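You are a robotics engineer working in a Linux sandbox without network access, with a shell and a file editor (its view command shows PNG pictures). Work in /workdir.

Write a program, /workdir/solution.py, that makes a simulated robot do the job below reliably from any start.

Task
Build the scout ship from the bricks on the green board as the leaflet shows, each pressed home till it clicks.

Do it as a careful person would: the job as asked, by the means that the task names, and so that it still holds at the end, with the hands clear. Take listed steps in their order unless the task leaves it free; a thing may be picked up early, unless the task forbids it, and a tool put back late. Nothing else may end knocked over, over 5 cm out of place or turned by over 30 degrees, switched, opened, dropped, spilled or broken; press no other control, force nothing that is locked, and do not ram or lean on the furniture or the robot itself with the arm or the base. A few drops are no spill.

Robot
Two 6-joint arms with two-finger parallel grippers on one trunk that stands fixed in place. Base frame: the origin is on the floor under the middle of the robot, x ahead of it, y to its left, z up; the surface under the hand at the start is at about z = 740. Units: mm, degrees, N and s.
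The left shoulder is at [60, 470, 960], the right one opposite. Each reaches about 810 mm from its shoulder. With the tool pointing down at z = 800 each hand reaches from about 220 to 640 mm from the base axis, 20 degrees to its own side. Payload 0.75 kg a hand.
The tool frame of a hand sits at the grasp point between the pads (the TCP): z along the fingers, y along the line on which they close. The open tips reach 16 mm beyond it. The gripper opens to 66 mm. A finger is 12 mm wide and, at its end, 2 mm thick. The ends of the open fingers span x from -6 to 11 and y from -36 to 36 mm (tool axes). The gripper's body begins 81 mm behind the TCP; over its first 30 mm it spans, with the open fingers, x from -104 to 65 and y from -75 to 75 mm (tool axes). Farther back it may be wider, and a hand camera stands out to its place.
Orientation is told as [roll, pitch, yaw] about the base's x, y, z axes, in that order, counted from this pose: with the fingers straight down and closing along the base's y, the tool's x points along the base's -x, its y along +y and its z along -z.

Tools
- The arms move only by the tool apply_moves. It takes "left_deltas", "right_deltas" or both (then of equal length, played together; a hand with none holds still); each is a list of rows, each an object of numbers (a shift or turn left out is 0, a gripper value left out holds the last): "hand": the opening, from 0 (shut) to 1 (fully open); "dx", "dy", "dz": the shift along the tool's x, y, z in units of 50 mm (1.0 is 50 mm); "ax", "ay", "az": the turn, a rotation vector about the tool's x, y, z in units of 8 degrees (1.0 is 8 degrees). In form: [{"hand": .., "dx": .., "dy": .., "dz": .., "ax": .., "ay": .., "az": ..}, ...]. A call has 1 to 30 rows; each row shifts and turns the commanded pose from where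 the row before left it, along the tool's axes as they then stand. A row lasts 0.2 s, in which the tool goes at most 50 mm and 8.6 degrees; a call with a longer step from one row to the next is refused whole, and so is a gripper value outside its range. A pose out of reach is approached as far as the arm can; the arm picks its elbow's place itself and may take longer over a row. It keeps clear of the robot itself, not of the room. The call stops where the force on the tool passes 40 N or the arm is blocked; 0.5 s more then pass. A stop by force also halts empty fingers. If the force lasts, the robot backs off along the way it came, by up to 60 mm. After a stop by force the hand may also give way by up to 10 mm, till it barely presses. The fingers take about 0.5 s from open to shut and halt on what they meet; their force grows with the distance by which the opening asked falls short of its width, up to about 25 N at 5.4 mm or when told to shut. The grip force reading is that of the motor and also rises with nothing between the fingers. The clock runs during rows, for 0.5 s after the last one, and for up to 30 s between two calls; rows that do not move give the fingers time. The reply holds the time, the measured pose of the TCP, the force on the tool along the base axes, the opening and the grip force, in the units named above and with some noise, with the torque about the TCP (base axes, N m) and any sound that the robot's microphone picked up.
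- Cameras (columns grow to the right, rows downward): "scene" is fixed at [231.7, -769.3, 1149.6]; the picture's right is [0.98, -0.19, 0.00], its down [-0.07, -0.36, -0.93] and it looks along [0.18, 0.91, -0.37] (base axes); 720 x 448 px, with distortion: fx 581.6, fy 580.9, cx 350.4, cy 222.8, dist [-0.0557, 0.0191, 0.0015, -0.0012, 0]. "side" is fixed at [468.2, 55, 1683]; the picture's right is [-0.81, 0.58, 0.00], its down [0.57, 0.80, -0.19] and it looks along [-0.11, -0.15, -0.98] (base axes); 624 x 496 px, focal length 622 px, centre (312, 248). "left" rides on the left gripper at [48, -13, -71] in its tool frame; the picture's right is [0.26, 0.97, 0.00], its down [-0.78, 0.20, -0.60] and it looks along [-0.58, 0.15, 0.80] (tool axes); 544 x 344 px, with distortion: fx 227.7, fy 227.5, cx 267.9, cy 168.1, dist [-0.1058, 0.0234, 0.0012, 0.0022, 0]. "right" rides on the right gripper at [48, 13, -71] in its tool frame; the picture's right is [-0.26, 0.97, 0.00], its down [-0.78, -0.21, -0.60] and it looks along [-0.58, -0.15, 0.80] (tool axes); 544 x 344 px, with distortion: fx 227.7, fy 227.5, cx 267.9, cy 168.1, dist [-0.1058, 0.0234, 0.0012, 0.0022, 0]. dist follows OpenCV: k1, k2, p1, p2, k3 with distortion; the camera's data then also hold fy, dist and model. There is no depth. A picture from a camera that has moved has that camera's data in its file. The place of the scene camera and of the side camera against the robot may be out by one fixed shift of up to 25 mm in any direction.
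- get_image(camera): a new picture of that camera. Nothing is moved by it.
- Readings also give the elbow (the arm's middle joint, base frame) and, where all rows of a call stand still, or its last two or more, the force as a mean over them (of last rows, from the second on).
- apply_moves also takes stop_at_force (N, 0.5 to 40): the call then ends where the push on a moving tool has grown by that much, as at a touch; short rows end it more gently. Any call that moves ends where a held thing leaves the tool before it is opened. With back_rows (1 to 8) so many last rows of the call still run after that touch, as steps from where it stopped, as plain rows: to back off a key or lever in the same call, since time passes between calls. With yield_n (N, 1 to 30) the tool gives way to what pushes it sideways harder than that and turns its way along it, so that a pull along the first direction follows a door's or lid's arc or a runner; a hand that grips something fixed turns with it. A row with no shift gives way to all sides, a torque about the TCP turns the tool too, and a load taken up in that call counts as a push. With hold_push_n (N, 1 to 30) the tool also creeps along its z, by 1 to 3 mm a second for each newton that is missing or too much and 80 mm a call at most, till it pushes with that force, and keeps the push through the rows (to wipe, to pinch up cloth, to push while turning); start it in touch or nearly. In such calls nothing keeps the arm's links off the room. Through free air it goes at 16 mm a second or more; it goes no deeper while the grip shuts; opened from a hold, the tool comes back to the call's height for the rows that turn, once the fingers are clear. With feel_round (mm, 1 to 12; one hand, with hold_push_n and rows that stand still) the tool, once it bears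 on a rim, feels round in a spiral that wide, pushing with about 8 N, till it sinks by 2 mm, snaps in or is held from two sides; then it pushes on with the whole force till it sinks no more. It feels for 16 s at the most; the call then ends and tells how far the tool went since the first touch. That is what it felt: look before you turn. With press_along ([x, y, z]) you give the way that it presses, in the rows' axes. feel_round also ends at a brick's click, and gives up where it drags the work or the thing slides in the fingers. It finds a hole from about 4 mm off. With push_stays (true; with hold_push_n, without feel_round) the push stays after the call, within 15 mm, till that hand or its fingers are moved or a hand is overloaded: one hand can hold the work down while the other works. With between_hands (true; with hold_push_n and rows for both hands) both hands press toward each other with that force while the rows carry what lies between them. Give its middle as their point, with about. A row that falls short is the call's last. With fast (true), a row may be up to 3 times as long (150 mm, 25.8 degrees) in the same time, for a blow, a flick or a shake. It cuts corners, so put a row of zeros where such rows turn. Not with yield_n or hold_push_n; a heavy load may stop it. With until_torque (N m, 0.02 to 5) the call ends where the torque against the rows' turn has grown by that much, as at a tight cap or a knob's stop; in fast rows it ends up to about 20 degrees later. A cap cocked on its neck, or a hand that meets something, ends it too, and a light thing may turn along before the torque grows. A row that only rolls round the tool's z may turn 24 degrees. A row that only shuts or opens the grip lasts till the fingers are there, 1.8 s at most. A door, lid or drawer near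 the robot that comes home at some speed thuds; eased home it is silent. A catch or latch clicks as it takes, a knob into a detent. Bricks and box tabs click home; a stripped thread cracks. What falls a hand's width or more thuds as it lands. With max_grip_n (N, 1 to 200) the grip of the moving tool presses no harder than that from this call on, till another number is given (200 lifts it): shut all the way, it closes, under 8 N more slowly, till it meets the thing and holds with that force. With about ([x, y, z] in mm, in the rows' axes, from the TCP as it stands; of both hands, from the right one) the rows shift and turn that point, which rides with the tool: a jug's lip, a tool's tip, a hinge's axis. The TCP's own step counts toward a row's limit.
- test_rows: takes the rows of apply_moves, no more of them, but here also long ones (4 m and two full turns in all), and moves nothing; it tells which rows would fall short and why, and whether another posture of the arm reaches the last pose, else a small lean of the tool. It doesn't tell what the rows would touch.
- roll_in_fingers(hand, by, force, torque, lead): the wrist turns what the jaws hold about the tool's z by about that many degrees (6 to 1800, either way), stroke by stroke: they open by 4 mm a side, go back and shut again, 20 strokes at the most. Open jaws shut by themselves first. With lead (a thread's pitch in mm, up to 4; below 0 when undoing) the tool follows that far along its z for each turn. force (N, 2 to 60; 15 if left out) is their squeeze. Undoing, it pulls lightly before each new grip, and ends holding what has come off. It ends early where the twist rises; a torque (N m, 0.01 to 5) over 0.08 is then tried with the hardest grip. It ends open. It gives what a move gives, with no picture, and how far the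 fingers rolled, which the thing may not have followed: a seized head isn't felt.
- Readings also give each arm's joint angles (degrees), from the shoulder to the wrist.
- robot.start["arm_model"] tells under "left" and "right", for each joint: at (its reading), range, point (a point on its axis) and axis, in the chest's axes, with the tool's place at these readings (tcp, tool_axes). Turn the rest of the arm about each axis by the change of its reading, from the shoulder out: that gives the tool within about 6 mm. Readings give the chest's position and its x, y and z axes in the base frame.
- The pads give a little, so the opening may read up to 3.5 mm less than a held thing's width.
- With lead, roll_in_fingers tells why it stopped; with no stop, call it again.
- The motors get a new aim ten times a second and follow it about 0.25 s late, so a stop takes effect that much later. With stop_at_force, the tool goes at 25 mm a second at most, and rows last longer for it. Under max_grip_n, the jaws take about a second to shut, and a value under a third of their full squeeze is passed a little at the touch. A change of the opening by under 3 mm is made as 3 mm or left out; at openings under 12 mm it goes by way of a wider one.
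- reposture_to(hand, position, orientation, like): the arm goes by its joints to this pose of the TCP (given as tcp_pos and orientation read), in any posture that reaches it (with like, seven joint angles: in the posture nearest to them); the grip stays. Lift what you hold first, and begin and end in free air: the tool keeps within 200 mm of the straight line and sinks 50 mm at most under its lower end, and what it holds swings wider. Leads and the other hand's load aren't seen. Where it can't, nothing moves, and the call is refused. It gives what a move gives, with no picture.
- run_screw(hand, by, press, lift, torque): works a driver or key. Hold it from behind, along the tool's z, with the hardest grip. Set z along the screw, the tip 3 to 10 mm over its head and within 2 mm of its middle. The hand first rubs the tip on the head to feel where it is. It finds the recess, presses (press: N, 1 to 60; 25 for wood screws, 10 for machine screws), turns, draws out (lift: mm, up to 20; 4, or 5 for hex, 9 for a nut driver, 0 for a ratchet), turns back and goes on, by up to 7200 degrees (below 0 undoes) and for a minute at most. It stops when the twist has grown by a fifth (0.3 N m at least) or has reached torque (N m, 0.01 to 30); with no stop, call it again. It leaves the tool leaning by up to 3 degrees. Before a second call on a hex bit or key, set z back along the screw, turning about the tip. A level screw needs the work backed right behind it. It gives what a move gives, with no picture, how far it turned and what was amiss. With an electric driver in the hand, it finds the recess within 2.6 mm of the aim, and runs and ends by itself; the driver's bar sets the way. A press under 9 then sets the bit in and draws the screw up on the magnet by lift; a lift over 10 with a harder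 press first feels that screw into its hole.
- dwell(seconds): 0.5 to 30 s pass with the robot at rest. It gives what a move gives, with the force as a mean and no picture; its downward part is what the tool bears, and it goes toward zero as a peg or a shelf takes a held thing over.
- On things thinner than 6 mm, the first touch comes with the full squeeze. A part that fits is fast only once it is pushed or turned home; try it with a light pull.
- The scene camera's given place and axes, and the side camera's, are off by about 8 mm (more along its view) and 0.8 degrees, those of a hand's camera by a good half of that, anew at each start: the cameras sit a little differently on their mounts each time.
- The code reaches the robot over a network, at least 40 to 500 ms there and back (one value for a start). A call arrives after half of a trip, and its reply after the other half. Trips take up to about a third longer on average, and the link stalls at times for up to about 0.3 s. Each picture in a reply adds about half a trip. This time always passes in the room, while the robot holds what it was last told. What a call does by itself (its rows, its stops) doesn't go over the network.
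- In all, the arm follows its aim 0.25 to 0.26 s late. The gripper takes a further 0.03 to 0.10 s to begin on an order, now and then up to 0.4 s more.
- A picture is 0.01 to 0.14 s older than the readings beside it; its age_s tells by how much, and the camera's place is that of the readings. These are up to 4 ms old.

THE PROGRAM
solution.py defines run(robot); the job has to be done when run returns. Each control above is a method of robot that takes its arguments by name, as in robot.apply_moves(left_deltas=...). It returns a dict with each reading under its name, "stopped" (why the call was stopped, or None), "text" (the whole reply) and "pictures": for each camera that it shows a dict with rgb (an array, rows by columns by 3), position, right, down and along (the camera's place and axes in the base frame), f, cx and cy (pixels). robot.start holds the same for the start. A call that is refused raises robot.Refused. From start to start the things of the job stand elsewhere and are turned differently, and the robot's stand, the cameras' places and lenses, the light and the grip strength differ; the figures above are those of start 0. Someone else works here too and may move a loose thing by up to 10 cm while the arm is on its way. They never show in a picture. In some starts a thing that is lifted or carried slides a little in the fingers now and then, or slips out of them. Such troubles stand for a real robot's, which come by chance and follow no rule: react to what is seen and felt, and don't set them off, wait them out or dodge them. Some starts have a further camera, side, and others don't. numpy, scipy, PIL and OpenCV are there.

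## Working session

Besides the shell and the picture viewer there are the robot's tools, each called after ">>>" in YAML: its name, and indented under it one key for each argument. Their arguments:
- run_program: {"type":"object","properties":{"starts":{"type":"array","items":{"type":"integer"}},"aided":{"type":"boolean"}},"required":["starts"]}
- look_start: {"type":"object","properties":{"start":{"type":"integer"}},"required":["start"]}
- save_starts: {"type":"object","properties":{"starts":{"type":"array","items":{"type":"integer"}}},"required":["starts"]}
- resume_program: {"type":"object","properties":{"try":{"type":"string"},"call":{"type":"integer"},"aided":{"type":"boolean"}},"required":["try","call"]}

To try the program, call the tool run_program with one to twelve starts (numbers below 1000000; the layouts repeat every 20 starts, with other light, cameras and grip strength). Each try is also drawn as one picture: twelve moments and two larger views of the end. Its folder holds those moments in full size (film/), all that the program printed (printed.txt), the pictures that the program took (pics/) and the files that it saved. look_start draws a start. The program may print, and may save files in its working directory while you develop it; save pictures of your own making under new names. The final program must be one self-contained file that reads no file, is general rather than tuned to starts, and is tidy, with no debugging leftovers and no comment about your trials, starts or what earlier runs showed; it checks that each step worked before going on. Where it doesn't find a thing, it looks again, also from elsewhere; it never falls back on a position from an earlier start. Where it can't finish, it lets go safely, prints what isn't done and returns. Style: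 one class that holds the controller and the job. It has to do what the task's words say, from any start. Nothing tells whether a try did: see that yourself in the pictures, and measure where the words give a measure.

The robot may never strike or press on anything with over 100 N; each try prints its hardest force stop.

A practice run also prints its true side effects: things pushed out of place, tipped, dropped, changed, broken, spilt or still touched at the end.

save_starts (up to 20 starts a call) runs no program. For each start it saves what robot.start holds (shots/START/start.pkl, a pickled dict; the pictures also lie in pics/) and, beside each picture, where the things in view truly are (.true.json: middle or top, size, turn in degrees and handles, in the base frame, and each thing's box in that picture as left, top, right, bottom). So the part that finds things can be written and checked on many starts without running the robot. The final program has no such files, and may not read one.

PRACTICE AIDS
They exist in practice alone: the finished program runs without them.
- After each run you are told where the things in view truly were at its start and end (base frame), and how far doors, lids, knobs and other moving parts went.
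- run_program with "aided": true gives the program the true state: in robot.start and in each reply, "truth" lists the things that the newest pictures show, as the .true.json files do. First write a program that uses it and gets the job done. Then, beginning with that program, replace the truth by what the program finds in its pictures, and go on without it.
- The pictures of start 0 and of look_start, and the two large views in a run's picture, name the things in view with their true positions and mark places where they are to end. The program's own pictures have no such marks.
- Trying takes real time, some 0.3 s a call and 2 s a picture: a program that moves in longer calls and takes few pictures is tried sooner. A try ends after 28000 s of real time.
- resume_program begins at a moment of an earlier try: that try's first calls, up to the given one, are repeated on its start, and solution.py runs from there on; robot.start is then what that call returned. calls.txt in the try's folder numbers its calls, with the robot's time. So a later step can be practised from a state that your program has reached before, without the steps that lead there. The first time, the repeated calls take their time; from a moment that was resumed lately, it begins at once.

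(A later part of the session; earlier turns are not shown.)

```bash
cd /workdir; cat src/c_belief.py src/e_room.py
```

```text
# ---------------------------------------------------------------- where the hands, the board and the plate are

TABLE_TOP, BOARD_TOP, PLATE_THICKNESS = 740., 748., 3.2
BOARD_HALF, MAT_HALF, PLATE_HALF = np.array([200., 110.]), np.array([194., 103.9]), np.array([40., 32.])
# One Kalman filter holds, for each hand, its joint offsets, a fixed shift, the error of its camera
# mount and a drift that is forgotten as the arm moves; and x, y and heading of the board and the plate.
PART = {"left": slice(0, 21), "right": slice(21, 42), "board": slice(42, 45), "plate": slice(45, 48)}
DRIFT = np.repeat([.7, .3], 3)
LEVEL = {"board": BOARD_TOP, "plate": BOARD_TOP + PLATE_THICKNESS}


def new_belief():
    hand = np.r_[.7, .7, .7, 2.5, 1.5, 2.5, 3, 3, 3, .4, .4, .4, .3, .3, .3, DRIFT]
    return Record(mean=np.zeros(48), spread=np.diag(np.r_[hand, hand, np.ones(6)] ** 2), mount=dict(MOUNT),
                  known=set(), last={})


def tool_pose(mean, hand, joints):
    """Where the tool truly is when the motors read these angles."""
    errors = mean[PART[hand]]
    pose = forward(hand, joints + errors[:6])
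    return frame(turn(errors[18:]) @ pose[:3, :3], pose[:3, 3] + errors[6:9] + errors[15:18])


def joints_for(mean, hand, pose):
    """The motor angles that truly bring the tool to a pose, or None."""
    errors = mean[PART[hand]]
    joints = backward(hand, frame(turn(-errors[18:]) @ pose[:3, :3], pose[:3, 3] - errors[6:9] - errors[15:18]))
    return None if joints is None else joints - errors[:6]


def camera_pose(belief, view, mean=None):
    mean = belief.mean if mean is None else mean
    return tool_pose(mean, view.hand, view.joints) @ belief.mount[view.hand] @ moved(mean[PART[view.hand]][9:15])


def slab_pose(mean, name):
    x, y, heading = mean[PART[name]]
    return frame(about_z(heading), (x, y, LEVEL[name]))


def set_slab(belief, name, place, spread):
    part = PART[name]
    belief.mean[part] = place
    belief.spread[part, :] = belief.spread[:, part] = 0
    belief.spread[part, part] = np.diag(np.square(spread))
    belief.known.add(name)


def age(belief, view):
    """Lets the belief loosen by how far the hand has gone since its last picture."""
    now = forward(view.hand, view.joints)
    step = step_between(belief.last.get(view.hand, now), now)
    belief.last[view.hand] = now
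    keep = np.exp(-(np.linalg.norm(step[:3]) + np.linalg.norm(step[3:]) + 2) / 250)
    drift = np.arange(48)[PART[view.hand]][15:]
    belief.mean[drift] *= keep
    belief.spread[drift, :] *= keep
    belief.spread[:, drift] *= keep
    belief.spread[drift, drift] += (1 - keep ** 2) * DRIFT ** 2
    for name, creep in (("board", [.1, .1, .02]), ("plate", [.2, .2, .2])):
        belief.spread[PART[name], PART[name]] += np.diag(np.square(creep))


def plate_edges(eye):
    return slab_edges(PLATE_HALF, (.4, -1.2), eye, 2, 1.)


def plate_shift(belief, view, ship):
    """The small shift and turn by which a picture shows the plate to have been nudged."""
    to_camera, plate = inverse(camera_pose(belief, view)), slab_pose(belief.mean, "plate")
    eye = inverse(to_camera @ plate)[:3, 3]
    marks = [(plate_edges(eye), view.hidden)] + ([(ship_edges(ship, eye), view.handful)] if ship else [])
    shifts = np.vstack([ground_grid((0, 0), (half, half), cell, 0.).reshape(-1, 3) for half, cell in ((4, .5), (15, 1))])
    options = []
    for angle in np.arange(-9, 9.1, 1.5):
        seen = to_camera @ plate @ frame(about_z(angle))
        score = sum(edge_support(view, seen, edges, shifts @ to_camera[:3, :3].T, hidden) for edges, hidden in marks)
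        score -= .5 * np.log1p(np.square(shifts).sum(1) + angle ** 2)
        options.append((score.max(), *shifts[score.argmax(), :2], angle))
    return np.array(max(options)[1:])


def absorb(belief, view, names, reaches, ship):
    """Corrects the belief by the edges of the named slabs and the ship; returns how well each slab fits."""
    def seen(mean, name):
        return inverse(camera_pose(belief, view, mean)) @ slab_pose(mean, name)

    mean, sureness = belief.mean.copy(), np.linalg.inv(belief.spread)
    lever, fits = {}, {}
    for name in names:
        lever[name] = np.zeros((6, 48))
        for i in np.r_[PART[view.hand], PART[name]]:
            lever[name][:, i] = step_between(seen(mean, name), seen(mean + .01 * np.eye(48)[i], name)) / .01
    for reach in reaches:
        matrix, vector = sureness.copy(), sureness @ (belief.mean - mean)
        for name in names:
            pose = seen(mean, name)
            eye = inverse(pose)[:3, 3]
            if name == "board":
                edges, image = slab_edges(MAT_HALF, (0, 0), eye, 5, 2.), view.green
            else:
                edges, image = plate_edges(eye), -view.green
            fits[name] = edge_terms(view, image, pose, edges, reach, .07, view.hidden)
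            terms = [fits[name]]
            if name == "plate" and ship and reach <= 3:
                terms.append(edge_terms(view, view.tones, pose, ship_edges(ship, eye), reach, 10, view.handful))
            matrix += lever[name].T @ sum(t.matrix for t in terms) @ lever[name]
            vector += lever[name].T @ sum(t.vector for t in terms)
        mean += np.linalg.solve(matrix, vector)
    belief.mean, belief.spread = mean, np.linalg.inv(matrix)
    return fits


def ground_grid(centre, half, cell, level):
    xs, ys = (np.arange(-h, h + .1, cell) + c for c, h in zip(centre, half))
    return np.stack(np.broadcast_arrays(xs[None, :], ys[:, None], level), -1)


def on_ground(belief, view, image, grid):
    """A picture's map laid out on points of the table, and where the picture shows these."""
    points = carry(inverse(camera_pose(belief, view)), grid)
    pixels = project(view, points)
    shown = (sample(view.hidden, pixels, 1) < .1) & (points[..., 2] > .55 * np.linalg.norm(points, axis=-1))
    return sample(image, pixels) * shown, shown


def best_rectangle(votes, grid, half, band):
    """Score, x, y and heading of the rectangle that holds the most votes and has the fewest around it."""
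    cell = grid[0, 1, 0] - grid[0, 0, 0]
    size = cell * np.ceil((np.hypot(*half) + band) / cell)
    patch, found = ground_grid((0, 0), (size, size), cell, 0.), []
    for heading in range(0, 180, 3):
        distance = box_distance(patch @ about_z(heading), half)
        kernel = ((distance < 0) * 2. - (distance < band)).astype(np.float32)
        score = cv2.filter2D(votes.astype(np.float32), -1, kernel, borderType=cv2.BORDER_CONSTANT)
        at = np.unravel_index(score.argmax(), score.shape)
        found.append((score[at] / (distance < 0).sum(), *grid[at][:2], heading))
    return max(found)


def greenness(view):
    """+1 on the mat, -1 off it."""
    return np.clip((view.green - .15) / .06, -1, 1)


def find_board(belief, views):
    grid = ground_grid((420, 0), (400, 650), 5, BOARD_TOP)
    maps = [on_ground(belief, view, np.maximum(greenness(view), -.7), grid) for view in views]
    votes = sum(m for m, _ in maps) / np.maximum(sum(shown for _, shown in maps), 1)
    score, x, y, heading = best_rectangle(votes, grid, MAT_HALF, 30)
    far_side = about_z(heading)[:2, 1] @ [x, y] > 0
    return score, (x, y, heading if far_side else heading - 180)


def find_plate(belief, views):
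    board = slab_pose(belief.mean, "board")
    grid = ground_grid(board[:2, 3], (250, 250), 2.5, LEVEL["plate"])
    maps = []
    for view in views:
        grey = (np.hypot(view.red, view.blue - .02) < .15) & (view.bright > -.8)
        vivid = np.hypot(view.red, view.blue) > .65
        maps.append(on_ground(belief, view, np.select([grey, vivid], [1, 0], -1).astype(np.float32), grid))
    votes = sum(m for m, _ in maps) / np.maximum(sum(shown for _, shown in maps), 1)
    votes[carry(inverse(board), grid)[..., 1] > BOARD_HALF[1]] = 0
    score, *place = best_rectangle(votes, grid, PLATE_HALF, 8)
    return score, place

# ---------------------------------------------------------------- room for the hands

PAD = np.array([4.55, 0, TIP])
BODY = np.array([[x, y, z] for x, half, levels in (
    (-112, 24, (-85, -150)), (-70, 24, (-85,)), (65, 25, (-68, -90)), (28, 75, (-75, -111)), (-28, 75, (-75, -111)),
    (-33, 60, (-40,)), (27, 60, (-40,)), (-45, 45, (-220,)), (45, 45, (-220,)))
    for y in np.linspace(-half, half, 5) for z in levels], float)
LOWEST_ANGLES = np.array([-100., -40, 22, -85, 18, -170])
HIGHEST_ANGLES = np.array([100., 68, 150, 85, 122, 170])
PITCHES = (0, 12, -12, 24, -24, 32, -32, 38, -38, 44, -44, 50, -50)


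def hand_points(opening):
    """Points on the hand (tool axes), and the room that each needs beyond what the fingertips need."""
    corners = np.vstack([finger_points(opening, side, (0, 3, 6, 10, 15, 22, 30, 40)) for side in (-1, 1)])
    points = np.vstack([corners, corners.reshape(-1, 2, 2, 3).mean(1).reshape(-1, 3), BODY])
    return points, np.minimum(.07 * (TIP - points[:, 2]), 7)


def brick_box(shape, pose):
    half = np.r_[shape.half, (HEIGHT + STUD_HEIGHT) / 2]
    return Record(pose=pose @ shifted(z=half[2]), half=half, rounding=0.)


def box_clearance(room, points):
    return np.min([box_distance(carry(inverse(box.pose), points), box.half) - box.rounding for box in room.boxes]
                  + [np.full(points.shape[:-1], np.inf)], 0)


def clearance(room, points):
    """The distance of points from the table, the board, the leaflet behind it, the robot's stand and the boxes."""
    on_board = carry(inverse(room.board), points)
    x, z = points[..., 0], points[..., 2]
    gaps = [z - TABLE_TOP, box_distance(on_board + 4 * UP, np.r_[BOARD_HALF, 4]),
            .85 * (BOARD_HALF[1] + 18 + .6 * (z - TABLE_TOP) - on_board[..., 1]), np.maximum(x - 185, z - 838)]
    return np.minimum(np.min(gaps, 0), box_clearance(room, points))


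def hand_clearance(room, poses, opening):
    points, slack = hand_points(opening)
    return (clearance(room, np.array([carry(pose, points) for pose in poses])) - slack).min()


def strain(joints):
    """0 for an easy posture, more toward the arm's limits, and infinite beyond them."""
    if joints is None or (joints < LOWEST_ANGLES).any() or (joints > HIGHEST_ANGLES).any():
        return np.inf
    return np.square(np.maximum(16 - np.minimum(joints - LOWEST_ANGLES, HIGHEST_ANGLES - joints), 0)).sum() / 8


def in_steps(hand, stops, pace, swing=8.):
    """Joint angles from the first stop on through the others, at most so many mm and degrees of the tool apart."""
    path = []
    for first, last in zip(stops, stops[1:]):
        count, excess = 1, 1.
        while excess >= 1:
            count = int(np.ceil(count * excess))
            leg = np.linspace(first, last, count + 1)
            poses = [forward(hand, joints) for joints in leg]
            steps = np.array([step_between(a, b) for a, b in zip(poses, poses[1:])])
            excess = max(np.linalg.norm(steps[:, :3], axis=1).max() / pace,
                         np.linalg.norm(steps[:, 3:], axis=1).max() / swing) * 1.0001
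        path += list(leg[1:])
    return path


def grip_at(point, closing, approach):
    """The tool's pose that puts the middle between its fingertips on a point."""
    axes = np.c_[np.cross(closing, approach), closing, approach]
    return frame(axes, point - axes @ PAD)


def upright_grips(shape):
    """Ways to hold a brick by its long sides for building, with the fingertips clear of the studs below it."""
    for pitch, side in product((0, 8, -8, 15, -15, 22, -22), (1, -1)):
        point, closing = np.array([.8, 0, 4.6 + 4.6 * abs(np.sin(np.radians(pitch)))]), np.array([0., side, 0.])
        yield Record(pose=grip_at(point, closing, about_y(pitch) @ -UP), closing=closing, width=2 * shape.half[1],
                     cost=abs(pitch))


def any_grips(shape, pose, rolls):
    """Ways to hold a brick that lies anyhow; a roll leans the fingers toward one of the two faces they take."""
    down = -pose[2, :3]
    for axis, side, pitch, roll, depth in product((0, 1), (1, -1), PITCHES, rolls, (1.5, 0, -1.5)):
        closing = np.eye(3)[axis] * side
        if abs(closing @ down) > .6:
            continue
        approach = turn(pitch * closing) @ unit(down - closing * (closing @ down))
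        point = MIDDLE
        if shape.sloped:
            point = np.array([0, 0, 2.5] if axis == 0 else [-1.5, 0, 4.2])
            if axis == 0 and abs(approach[1]) < .55:
                continue
        lean = turn(roll * np.cross(closing, approach))
        yield Record(pose=grip_at(point + depth * approach, lean @ closing, lean @ approach), closing=closing,
                     width=2 * shape.half[axis], cost=.2 * abs(pitch) + 2 * abs(roll) + 3 * (1.5 - depth)
                     + 20 * abs(closing @ down) + 10 * (shape.sloped > axis))


def crowding(gap):
    """The cost of passing things this closely."""
    return 3 * max(3 - gap, 0) ** 2 if gap > .5 else np.inf


def pressing_pose(shape, grip):
    """The tool's pose, in the brick's frame and turned as in this grip, with each fingertip on a row of studs."""
    axes, x = grip[:3, :3], shape.studs[:, 0].mean()
    if abs(axes[2, 0]) < .07:
        return frame(axes, [x, 0, HEIGHT + STUD_HEIGHT] - axes @ PAD)
    low_corner = [-4.8 * np.sign(axes[2, 0]), 0, 0]
    toward = np.sign((axes @ low_corner)[0])
    x = min(shape.studs[:, 0], key=lambda column: abs(column - x - toward))
    return frame(axes, [x + .8 * toward, 0, HEIGHT + STUD_HEIGHT] - axes @ (PAD + low_corner))


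def topple(shape, axes):
    """For a brick let go at this attitude, free to roll about y: the angle it falls through, and its lead on
    the attitude from which it would fall the other way."""
    points = (shape.hull - MIDDLE + np.array([1.3, 0, .5]) * shape.sloped) @ axes.T
    angles = np.radians(np.arange(-120, 121, 2))
    heights = (np.outer(np.sin(angles), points[:, 0]) - np.outer(np.cos(angles), points[:, 2])).max(1)
    way = 1 if heights[61] < heights[59] else -1
    fall = np.argmax(np.diff(heights[60::way]) > 0)
    return 2 * way * fall, 2 * np.argmax(np.diff(heights[60 + way * fall::-way]) < 0) - 2 * fall


def releases(shape, in_hand):
    """Ways to let go of a held brick on level ground at the origin, those that leave it most upright first."""
    points, slack = hand_points(FULL_OPENING / 2)
    options = []
    for pitch in PITCHES:
        tool = frame(about_y(pitch) @ DOWN)
        tool = shifted(*-carry(tool @ in_hand, MIDDLE)) @ tool
        foot = carry(tool @ in_hand, shape.hull)[:, 2].min()
        drop = max(1 + foot - (carry(tool, points)[:, 2] - slack).min(), 0)
        fall, lead = topple(shape, (tool @ in_hand)[:3, :3])
        rest = resting(shape, frame(about_y(fall)) @ tool @ in_hand, 0)[0]
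        upright = tilt_of(rest) < 20
        if drop < 4:
            options.append(Record(tool=shifted(z=drop - foot) @ tool, rest=rest, upright=upright, cost=(
                .2 * abs(pitch) + 4 * drop + .5 * abs(fall) + 2 * max(22 - lead, 0)
                + (not upright) * (60 + tilt_of(rest)))))
    return sorted(options, key=lambda option: option.cost)


def free_spots(room):
    """Places on the mat and on the table before the robot, with the room that a brick would have there."""
    spots = ground_grid((420, 0), (150, 420), 12, BOARD_TOP).reshape(-1, 3)
    on_board = carry(inverse(room.board), spots)
    rim = box_distance(on_board, BOARD_HALF)
    spots[rim > 0, 2] = TABLE_TOP
    gaps = np.min([box_clearance(room, spots + 3 * UP), np.abs(rim) + 10 * (rim < 0),
                   BOARD_HALF[1] - 30 - on_board[:, 1]], 0)
    keep = (gaps > 24) & ((rim < 0) | (np.abs(spots[:, 1]) < 130))
    return spots[keep], gaps[keep]
```

```bash
cd /workdir; cat src/d_bricks.py
```

```text
# ---------------------------------------------------------------- bricks

HEIGHT, LIP, WALL, STUD_RADIUS, STUD_HEIGHT = 9.6, 1.7, 1.4, 2.4, 1.7
MIDDLE = np.array([0, 0, HEIGHT / 2])
HOLLOW, STUD_TOP, STUD_SIDE = 8, 9, 10
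COLOURLESS = ("white", "black")


def make_shape(length, sloped=False):
    """A brick two studs wide: its faces, samples on its edges, its studs and the turns that leave it alike."""
    half = np.array([4 * length - .1, 7.9])
    front = [(half[0], LIP), (0, HEIGHT)] if sloped else [(half[0], HEIGHT)]
    profile = np.array([(-half[0], 0), (half[0], 0), *front, (-half[0], HEIGHT)])
    count = len(profile)
    rings = [np.insert(profile, 1, side * half[1], axis=1) for side in (-1, 1)]
    sides = np.roll(rings[0], -1, 0) - rings[0]
    normals = np.vstack([unit(np.cross([0, 1, 0], sides)), [[0, -1, 0], [0, 1, 0]]])
    lines = [(rings[0][i], rings[1][i], (i - 1) % count, i) for i in range(count)]
    lines += [(rings[k][i], rings[k][(i + 1) % count], i, count + k) for k in (0, 1) for i in range(count)]
    samples = []
    for first, last, *faces in lines:
        pieces = int(np.ceil(np.linalg.norm(last - first) / 2))
        samples += [(first + (last - first) * (i + .5) / pieces, (last - first) / pieces, faces) for i in range(pieces)]
    points, spans, faces = map(np.array, zip(*samples))
    studs = np.array([(x, y) for x in np.arange(4 - 4 * length, 0 if sloped else 4 * length, 8.) for y in (-4, 4)])
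    spokes = np.array([about_z(angle)[:, 0] for angle in range(0, 360, 45)] * len(studs))
    rims = np.repeat(np.c_[studs, np.full(len(studs), HEIGHT + STUD_HEIGHT)], 8, 0) + STUD_RADIUS * spokes
    corners = np.vstack(rings)
    skin = np.array([(x, y, np.interp(x, *profile[:1:-1].T)) for x in np.arange(2 - 4 * length, 4 * length, 2)
                     for y in range(-6, 7, 2)])
    rests = [UP, np.array([0., 1., 0.]), np.array([1., 0., 0.])]
    rests += [np.array([0., -1., 0.]), about_y(-140)[:, 2], -UP] if sloped else [-UP]
    return Record(half=half, sloped=sloped, normals=normals, offsets=(corners @ normals.T).max(0), corners=corners,
                  points=points, spans=spans, faces=faces, studs=studs, rims=rims, spokes=spokes,
                  hull=np.vstack([corners, rims]), skin=skin, radius=np.hypot(*half), rests=rests,
                  tubes=np.array([(x, 0) for x in np.arange(8 - 4 * length, 4 * length, 8.)]),
                  alike=[0] if sloped else [0, 90, 180, 270] if length == 2 else [0, 180])


SHAPES = {"2x2": make_shape(2), "2x3": make_shape(3), "2x4": make_shape(4), "slope": make_shape(2, sloped=True)}


def colour_score(view, colour):
    """Above 0 where a pixel has this colour; it is sure from 1 on."""
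    red, blue, bright = view.red, view.blue, view.bright
    margins = {
        "red": lambda: [(red + blue - .25) / .1, (.25 - blue) / .1, (blue + .42) / .1],
        "orange": lambda: [(red - .48) / .07, (-blue - .35) / .1],
        "yellow": lambda: [(-blue - .62) / .1, (.5 - red) / .07],
        "blue": lambda: [(blue - .12) / .1, (.06 - red) / .1],
        "purple": lambda: [(blue - .2) / .1, (red - .12) / .1],
        "white": lambda: [(blue + .16) / .05, (.12 - blue) / .05, (red + .17) / .07, (.14 - red) / .05,
                          (bright - view.on_plate * view.plate_bright) / .15],
        "black": lambda: [(-.7 - bright) / .25, (.35 - np.abs(blue)) / .1, (.35 - red) / .1,
                          np.maximum((.2 - view.green) / .07, (-.95 - bright) / .2)],
        "sheen": lambda: [view.on_mat * 2 - 1, (.13 - view.green) / .05, (.35 - np.abs(blue)) / .1, (.4 - red) / .1,
                          (.15 - bright) / .1],
        "ground": lambda: [np.maximum(np.minimum((view.green - .17) / .05, (.02 - blue) / .07),
                                      np.min([(-blue - .14) / .05, (blue + .62) / .1, (.44 - red) / .07], 0))],
    }
    return np.clip(np.min(margins[colour](), 0), -1, 1)


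def evidence(view, colour, hidden):
    """+1 where the picture shows this colour, -1 where it shows the ground, 0 where it can't tell."""
    own = colour_score(view, colour)
    if colour == "black":
        own = np.maximum(own, colour_score(view, "sheen"))
    against = np.maximum(colour_score(view, "ground"), .15)
    return (np.where(own > -1, np.maximum(own, 0) + np.minimum(own, 0) * against, -against)
            * (1 - hidden)).astype(np.float32)


def cast(shape, eye, lines):
    """For sight lines from `eye` (brick frame): the face that each meets (-1: none) and where."""
    closing = lines @ shape.normals.T
    closing[np.abs(closing) < 1e-9] = 1e-9
    reach = (shape.offsets - shape.normals @ eye) / closing
    entering = np.where(closing < 0, reach, -np.inf)
    hit = entering.max(1) < np.where(closing > 0, reach, np.inf).min(1)
    return np.where(hit, entering.argmax(1), -1), eye + lines * np.maximum(entering.max(1), 0)[:, None]


def through_studs(shape, eye, lines, radius=STUD_RADIUS):
    """For sight lines: whether each passes through a stud, and whether it enters by the stud's top."""
    rise = np.where(np.abs(lines[:, 2:]) < 1e-6, 1e-6, lines[:, 2:])
    top, foot = ((eye + lines * (level - eye[2]) / rise)[:, None, :2] - shape.studs
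                 for level in (HEIGHT + STUD_HEIGHT, HEIGHT))
    span = foot - top
    share = np.clip(-(top * span).sum(-1) / np.maximum((span * span).sum(-1), 1e-9), 0, 1)
    return ((np.linalg.norm(top + share[..., None] * span, axis=-1) < radius).any(1),
            (np.linalg.norm(top, axis=-1) < radius).any(1) & (eye[2] > HEIGHT))


def brick_edges(shape, eye, creases):
    """Samples on a brick's outline as seen from `eye`, with or without the creases inside it."""
    facing = (shape.normals @ eye > shape.offsets)[shape.faces]
    outline = facing[:, 0] != facing[:, 1]
    keep = (facing.any(1) if creases else outline) & ~through_studs(shape, eye, unit(shape.points - eye))[0]
    lines = unit(shape.rims - eye)
    proud = (cast(shape, eye, lines)[0] < 0) & ~through_studs(shape, eye, lines, STUD_RADIUS - .1)[0] | \
        (cast(shape, eye, lines)[0] < 0) & (shape.spokes @ (MIDDLE - eye) * (eye[2] - HEIGHT) > 0)
    return Record(points=np.vstack([shape.points[keep], shape.rims[proud]]),
                  along=np.vstack([unit(shape.spans[keep]), np.cross(UP, shape.spokes[proud])]),
                  outward=np.vstack([shape.normals[shape.faces[keep]].sum(1), shape.spokes[proud] + UP]),
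                  weight=np.r_[np.where(outline[keep], 1., .3), np.full(proud.sum(), .3)])


def patches(shape, eye, lines):
    """For sight lines: a number for each evenly lit part of the brick that they meet, -1 where they miss it."""
    face, points = cast(shape, eye, lines)
    part = face.copy()
    hollow = (face == 0) & (box_distance(points, shape.half - WALL) < 0)
    tube = np.linalg.norm(points[:, None, :2] - shape.tubes, axis=-1).min(1)
    part[hollow & (np.abs(tube - 2.83) > .45)] = HOLLOW
    studded, on_top = through_studs(shape, eye, lines)
    studded &= (face < 0) | (eye[2] > HEIGHT)
    part[studded] = np.where(on_top[studded], STUD_TOP, STUD_SIDE)
    return part


def make_sighting(view, camera, colour, centre, radius):
    """The part of a picture round a point of the table, made ready for fitting a brick of this colour."""
    point = carry(inverse(camera), centre)
    pixel, size = project(view, point), view.focal[0] * radius / max(point[2], 40)
    low = np.clip(pixel - size, 0, view.rgb.shape[1::-1]).astype(int)
    high = np.clip(pixel + size + 1, 0, view.rgb.shape[1::-1]).astype(int)
    pixels = np.stack(np.meshgrid(*map(np.arange, low, high)), -1).reshape(-1, 2)
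    proof = evidence(view, colour, view.hidden)
    smooth = cv2.GaussianBlur(view.rgb, (0, 0), .5)
    at = pixels[:, 1], pixels[:, 0]
    return Record(view=view, camera=camera, evidence=proof, smooth=smooth, pixels=pixels, votes=proof[at],
                  lines=sight_lines(view, pixels.astype(float)) if len(pixels) else np.zeros((0, 3)),
                  tones=np.log(smooth[at] + 25), free=view.hidden[at] < .5, scale=view.focal[0] / max(point[2], 40))


def blob_pixel(sighting):
    """The middle of the strongest patch of the wanted colour, or None."""
    mask = np.zeros(sighting.evidence.shape, np.uint8)
    mask[sighting.pixels[:, 1], sighting.pixels[:, 0]] = sighting.votes > .3
    count, _, stats, middles = cv2.connectedComponentsWithStats(cv2.morphologyEx(mask, cv2.MORPH_OPEN, np.ones((3, 3))))
    if count < 2 or stats[1:, cv2.CC_STAT_AREA].max() < 40 * sighting.scale ** 2:
        return None
    return middles[1 + stats[1:, cv2.CC_STAT_AREA].argmax()]


def attitudes(shape, flat):
    """Rotations that cover the ways a brick can rest on level ground, or else all the ways it can lean."""
    if flat:
        ups = shape.rests
    else:
        rings = ((18, 8), (36, 12), (54, 16), (72, 16), (108, 16), (126, 16), (144, 12), (162, 8))
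        ups = [about_z(360 * i / count) @ about_y(tilt)[:, 2] for tilt, count in rings
               for i in range(count // len(shape.alike))]
    leans = [Rotation.align_vectors(UP, up)[0].as_matrix() for up in ups]
    return np.array([about_z(heading) @ lean for lean in leans for heading in range(0, 360, 10 if flat else 15)])


def rough_poses(shape, sightings, centre, turns, count):
    """The likeliest unlike poses, out of these rotations, of a brick whose middle lies near `centre`."""
    score, pad = np.zeros(len(turns)), 110
    for sighting in sightings:
        view, to_camera = sighting.view, inverse(sighting.camera)
        middle = carry(to_camera, centre)
        flatten = (project(view, middle + to_camera[:3, :3].T) - project(view, middle)).T @ turns
        pixels, steps = (np.einsum("hij,kj->hki", flatten, v) for v in (shape.points - MIDDLE, shape.spans))
        facing = ((sighting.camera[:3, 3] - centre) @ turns @ shape.normals.T > shape.offsets - shape.normals @ MIDDLE)
        facing = facing[:, shape.faces]
        outline = facing[..., 0] != facing[..., 1]
        normals = steps[..., ::-1] * [1, -1]
        normals *= np.sign((normals * pixels).sum(-1, keepdims=True))
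        area = normals[..., 0] * outline
        swept = (normals * pixels).sum(-1, keepdims=True) * outline[..., None]
        pixels = pixels - (pixels * swept).sum(1, keepdims=True) / swept.sum(1, keepdims=True) / 1.5
        blob = blob_pixel(sighting)
        origin, size = tuple(map(float, project(view, middle) if blob is None else blob)), (2 * pad + 1,) * 2
        summed = cv2.getRectSubPix(sighting.evidence, size, origin).cumsum(1)
        summed -= summed[:, [pad]]
        ridges, slot = ridge_maps(cv2.getRectSubPix(sighting.smooth, size, origin), 6), ridge_slots(normals)
        length = np.linalg.norm(steps, axis=-1) * np.where(outline, 1, .5) * facing.any(-1)
        x, y = np.moveaxis(np.clip(np.round(pixels).astype(int), 12 - pad, pad - 12) + pad, -1, 0)
        slides = np.round(np.array([-1.6, -.8, 0, .8, 1.6]) * sighting.scale).astype(int)
        score += np.max([(summed[y + j, x + i] * area + 3 * (ridges[slot, y + j, x + i] - .3) * length).sum(1)
                         for i, j in product(slides, slides)], 0) / sighting.scale ** 2
    poses = []
    for best in np.argsort(-score):
        pose = frame(turns[best], centre - turns[best] @ MIDDLE)
        if all(turn_between(shape, pose, other) > 28 for other in poses):
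            poses.append(pose)
        if len(poses) == count:
            break
    return poses


def turn_between(shape, first, second):
    traces = [np.trace((first[:3, :3] @ about_z(angle)).T @ second[:3, :3]) for angle in shape.alike]
    return np.degrees(np.arccos(np.clip((max(traces) - 1) / 2, -1, 1)))


def brick_terms(shape, sighting, seen, reach):
    """Edge terms of a brick: from afar by its colour's outline, from near by all its edges."""
    close = reach <= 2
    edges = brick_edges(shape, inverse(seen)[:3, 3], close)
    image, least = (sighting.smooth, 9) if close else (sighting.evidence, .3)
    return edge_terms(sighting.view, image, seen, edges, reach, least, sighting.view.hidden)


def refine(shape, sightings, pose, prior=None, reaches=(7, 5, 4, 3, 2, 2, 1.5)):
    """The brick's pose that best fits the pictures, each trusted to a fraction of a mm and the last most.

    A prior is a pose and a matrix that weighs the step to it.
    """
    for reach in reaches:
        matrix, vector = np.diag(np.repeat([3., 12.], 3) ** -2.), np.zeros(6)
        for sighting in sightings:
            terms = brick_terms(shape, sighting, inverse(sighting.camera) @ pose, reach)
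            doubt = np.diag(np.repeat([.05 if sighting is sightings[-1] else .3, .2], 3) ** 2)
            soften = np.linalg.inv(np.eye(6) + terms.matrix @ doubt)
            matrix, vector = matrix + soften @ terms.matrix, vector + soften @ terms.vector
        if prior is not None:
            matrix, vector = matrix + prior[1], vector + prior[1] @ step_between(pose, prior[0])
        pose = pose @ moved(np.linalg.solve(matrix, vector))
    return pose


def likeness(shape, sighting, seen):
    """How well a brick at this pose explains a picture, in square mm of its outline."""
    eye = inverse(seen)[:3, 3]
    part = patches(shape, eye, sighting.lines @ seen[:3, :3])
    score, typical = np.where(part == HOLLOW, np.maximum(sighting.votes, .5), sighting.votes)[part >= 0].sum(), {}
    for number in np.unique(part[(part >= 0) & sighting.free]):
        tones = sighting.tones[(part == number) & sighting.free]
        typical[number] = np.median(tones, 0)
        uneven = np.square(tones - typical[number]).mean(1)
        score -= .7 * (uneven / (uneven + (.25 if number in (HOLLOW, STUD_SIDE) else .1) ** 2)).sum()
        score -= .15 * len(tones) * (number in (HOLLOW, STUD_SIDE))
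    if HOLLOW in typical and 0 in typical:
        score += (part == HOLLOW).sum() * np.clip((typical[0].max() - typical[HOLLOW].max() - .25) / .3, -.8, .2)
    edges = brick_edges(shape, eye, True)
    pixels, normals = edge_pixels(sighting.view, seen, edges)
    offsets, strength = strongest_step(sighting.smooth, pixels, normals, 1.5)
    support = strength / (strength + 12) * np.exp(-offsets ** 2) - .3
    support *= edges.weight * (sample(sighting.view.hidden, pixels[None], 1)[0] < .5)
    return score / sighting.scale ** 2 + 3 * support.sum()


def resting(shape, pose, level):
    """The pose lowered onto level ground, with a weight that leaves it free only to slide and turn there."""
    pose = shifted(z=level - carry(pose, shape.hull)[:, 2].min()) @ pose
    up = np.outer(pose[2, :3], pose[2, :3])
    weight = np.zeros((6, 6))
    weight[:3, :3], weight[3:, 3:] = up / .4 ** 2, (np.eye(3) - up) / .3 ** 2
    return pose, weight


def fit_brick(shape, sightings, centre, levels, may_lean):
    """Poses that a brick near `centre` may have, flat on one of the levels or leaning, the likeliest first."""
    fits = []
    for flat in (True, False):
        for rough in rough_poses(shape, sightings, centre, attitudes(shape, flat), 8 if flat or may_lean else 3):
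            for pose in [rough] if shape.sloped else [rough, rough @ frame(about_x(180), 2 * MIDDLE)]:
                if flat:
                    lowest = carry(pose, shape.hull)[:, 2].min()
                    prior = resting(shape, pose, min(levels, key=lambda level: abs(level - lowest)))
                    pose, cost = refine(shape, sightings, prior[0], prior), 0
                else:
                    pose = refine(shape, sightings, pose)
                    cost = (8 if may_lean else 30) + 6 * max(min(levels) - 1.5 - carry(pose, shape.hull)[:, 2].min(), 0)
                score = np.mean([likeness(shape, s, inverse(s.camera) @ pose) for s in sightings]) - cost
                fits.append(Record(pose=pose, score=score, flat=flat))
    return sorted(fits, key=lambda fit: -fit.score)


def crossing(sightings, level):
    """The point that the colour blobs of the pictures show, near this height; None if there is no blob."""
    matrix, vector, count = np.diag([1e-6, 1e-6, .02]), np.array([0, 0, .02 * level]), 0
    for sighting in sightings:
        pixel = blob_pixel(sighting)
        if pixel is not None:
            line = sighting.camera[:3, :3] @ sight_lines(sighting.view, pixel)
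            across = np.eye(3) - np.outer(line, line)
            matrix, vector, count = matrix + across, vector + across @ sighting.camera[:3, 3], count + 1
    return np.linalg.solve(matrix, vector) if count else None


def colour_blobs(view, colour):
    """Points just above the board where a picture shows a crisp, brick-sized patch of this colour."""
    mask, square = ((colour_score(view, colour) > .3) & (view.hidden < .5)).astype(np.uint8), np.ones((3, 3))
    count, labels, stats, middles = cv2.connectedComponentsWithStats(cv2.morphologyEx(mask, cv2.MORPH_OPEN, square))
    centres = []
    for number in range(1, count):
        *_, width, height, area = stats[number]
        line = sight_lines(view, middles[number])
        sight = view.pose[:3, :3] @ line
        distance = (BOARD_TOP + 4 - view.pose[2, 3]) / min(sight[2], -.35)
        size = area * (distance * line[2] / view.focal[0]) ** 2 * line[2]
        if sight[2] < -.35 and 70 < size < (900 if colour == "white" else 520) and max(width, height) ** 2 < 4 * area:
            border = cv2.morphologyEx((labels == number).astype(np.uint8), cv2.MORPH_GRADIENT, square) > view.hidden
            if colour not in COLOURLESS or np.median(view.ridges[:, border].max(0)) > .55:
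                centres.append(view.pose[:3, 3] + distance * sight)
    return centres


def in_plain_view(view, point, within):
    """Whether a brick at this point would show whole in a picture, and near enough."""
    points = carry(inverse(view.pose), point + 12 * np.vstack([np.eye(3), -np.eye(3), np.zeros(3)]))
    return (points[:, 2].min() > .6 * np.linalg.norm(points[-1]) and np.linalg.norm(points[-1]) < within
            and sample(view.hidden, project(view, points)[None], 1).max() < .1)


def squared(pose, closing):
    """A brick's pose in the tool frame once the fingers have centred it and lined up this axis of it."""
    axes = Rotation.align_vectors([0, 1, 0], pose[:3, :3] @ closing)[0].as_matrix() @ pose[:3, :3]
    return frame(axes, carry(pose, MIDDLE) * [1, 0, 1] - axes @ MIDDLE)


def unblocked(points, eye, parts):
    """Whether each point can be seen from `eye` past these parts of the ship."""
    free = np.ones(len(points), bool)
    for part in parts:
        near, far = carry(inverse(part.seat), eye), carry(inverse(part.seat), points)
        face, entry = cast(Record(normals=part.shape.normals, offsets=part.shape.offsets - .2), near, unit(far - near))
        free &= (face < 0) | (np.linalg.norm(entry - near, axis=1) > np.linalg.norm(far - near, axis=1))
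    return free


def joined(*pieces):
    return Record(**{name: np.concatenate([vars(piece)[name] for piece in pieces]) for name in vars(pieces[0])})


def ship_edges(parts, eye):
    """Samples on the edges of the ship (plate frame); those that can't be seen from `eye` have no weight."""
    pieces = []
    for part in parts:
        edges, axes = brick_edges(part.shape, carry(inverse(part.seat), eye), True), part.seat[:3, :3]
        points = carry(part.seat, edges.points)
        pieces.append(Record(points=points, along=edges.along @ axes.T, outward=edges.outward @ axes.T,
                             weight=.5 * edges.weight * unblocked(points, eye, parts)))
    return joined(*pieces)


def stud_arcs(shape, eye):
    """Samples on the sides that the studs turn toward `eye`."""
    spokes = np.array([about_z(angle) @ unit(eye * [1, 1, 0]) for angle in (-40, 0, 40)] * len(shape.studs))
    centres = np.repeat(np.c_[shape.studs, np.full(len(shape.studs), HEIGHT + STUD_HEIGHT / 2)], 3, 0)
    return Record(points=centres + STUD_RADIUS * spokes, along=np.cross(UP, spokes), outward=spokes,
                  weight=np.full(len(spokes), 1.5 * (eye[2] > HEIGHT)))


def fit_held(shape, view, mount, pose):
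    """The pose in the tool frame of a brick between the fingers; it is expected at `pose`, but may have slid."""
    middle, to_camera, spread = carry(pose, MIDDLE), inverse(mount), np.array([1., 1., 1.])

    def slid(x, z, pitch):
        return frame(about_y(pitch), middle + [x, 0, z]) @ shifted(*-middle) @ pose

    def edges_at(place):
        edges = brick_edges(shape, carry(inverse(place), mount[:3, 3]), True)
        edges.weight = np.where(np.abs(edges.along @ place[1, :3]) > .9, 2., .5)
        return edges

    slides = np.array(list(product(np.arange(-8, 8.1, .5), [0], np.arange(-3, 7.1, 1))))
    options = []
    for pitch in range(-42, 43, 6):
        place = slid(0, 0, pitch)
        edges = joined(edges_at(place), stud_arcs(shape, carry(inverse(place), mount[:3, 3])))
        score = (edge_support(view, to_camera @ place, edges, slides @ mount[:3, :3], view.fingers)
                 - np.log1p(np.square(slides).sum(1)) - 2 * np.log1p((pitch / 2) ** 2))
        options.append((score.max(), *slides[score.argmax(), ::2], pitch))
    score, *slide = max(options)
    state = np.array(slide, float)
    expected = state * (np.abs(state) > 1.6)
    for reach in (2, 2, 1.5, 1.5):
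        place = slid(*state)
        terms = edge_terms(view, view.tones, to_camera @ place, edges_at(place), reach, 8, view.fingers)
        lever = np.array([step_between(place, slid(*state + .01 * step)) for step in np.eye(3)]).T / .01
        state += np.linalg.solve(lever.T @ terms.matrix @ lever + np.diag(spread ** -2),
                                 lever.T @ terms.vector + (expected - state) / spread ** 2)
    return slid(*state), score
```

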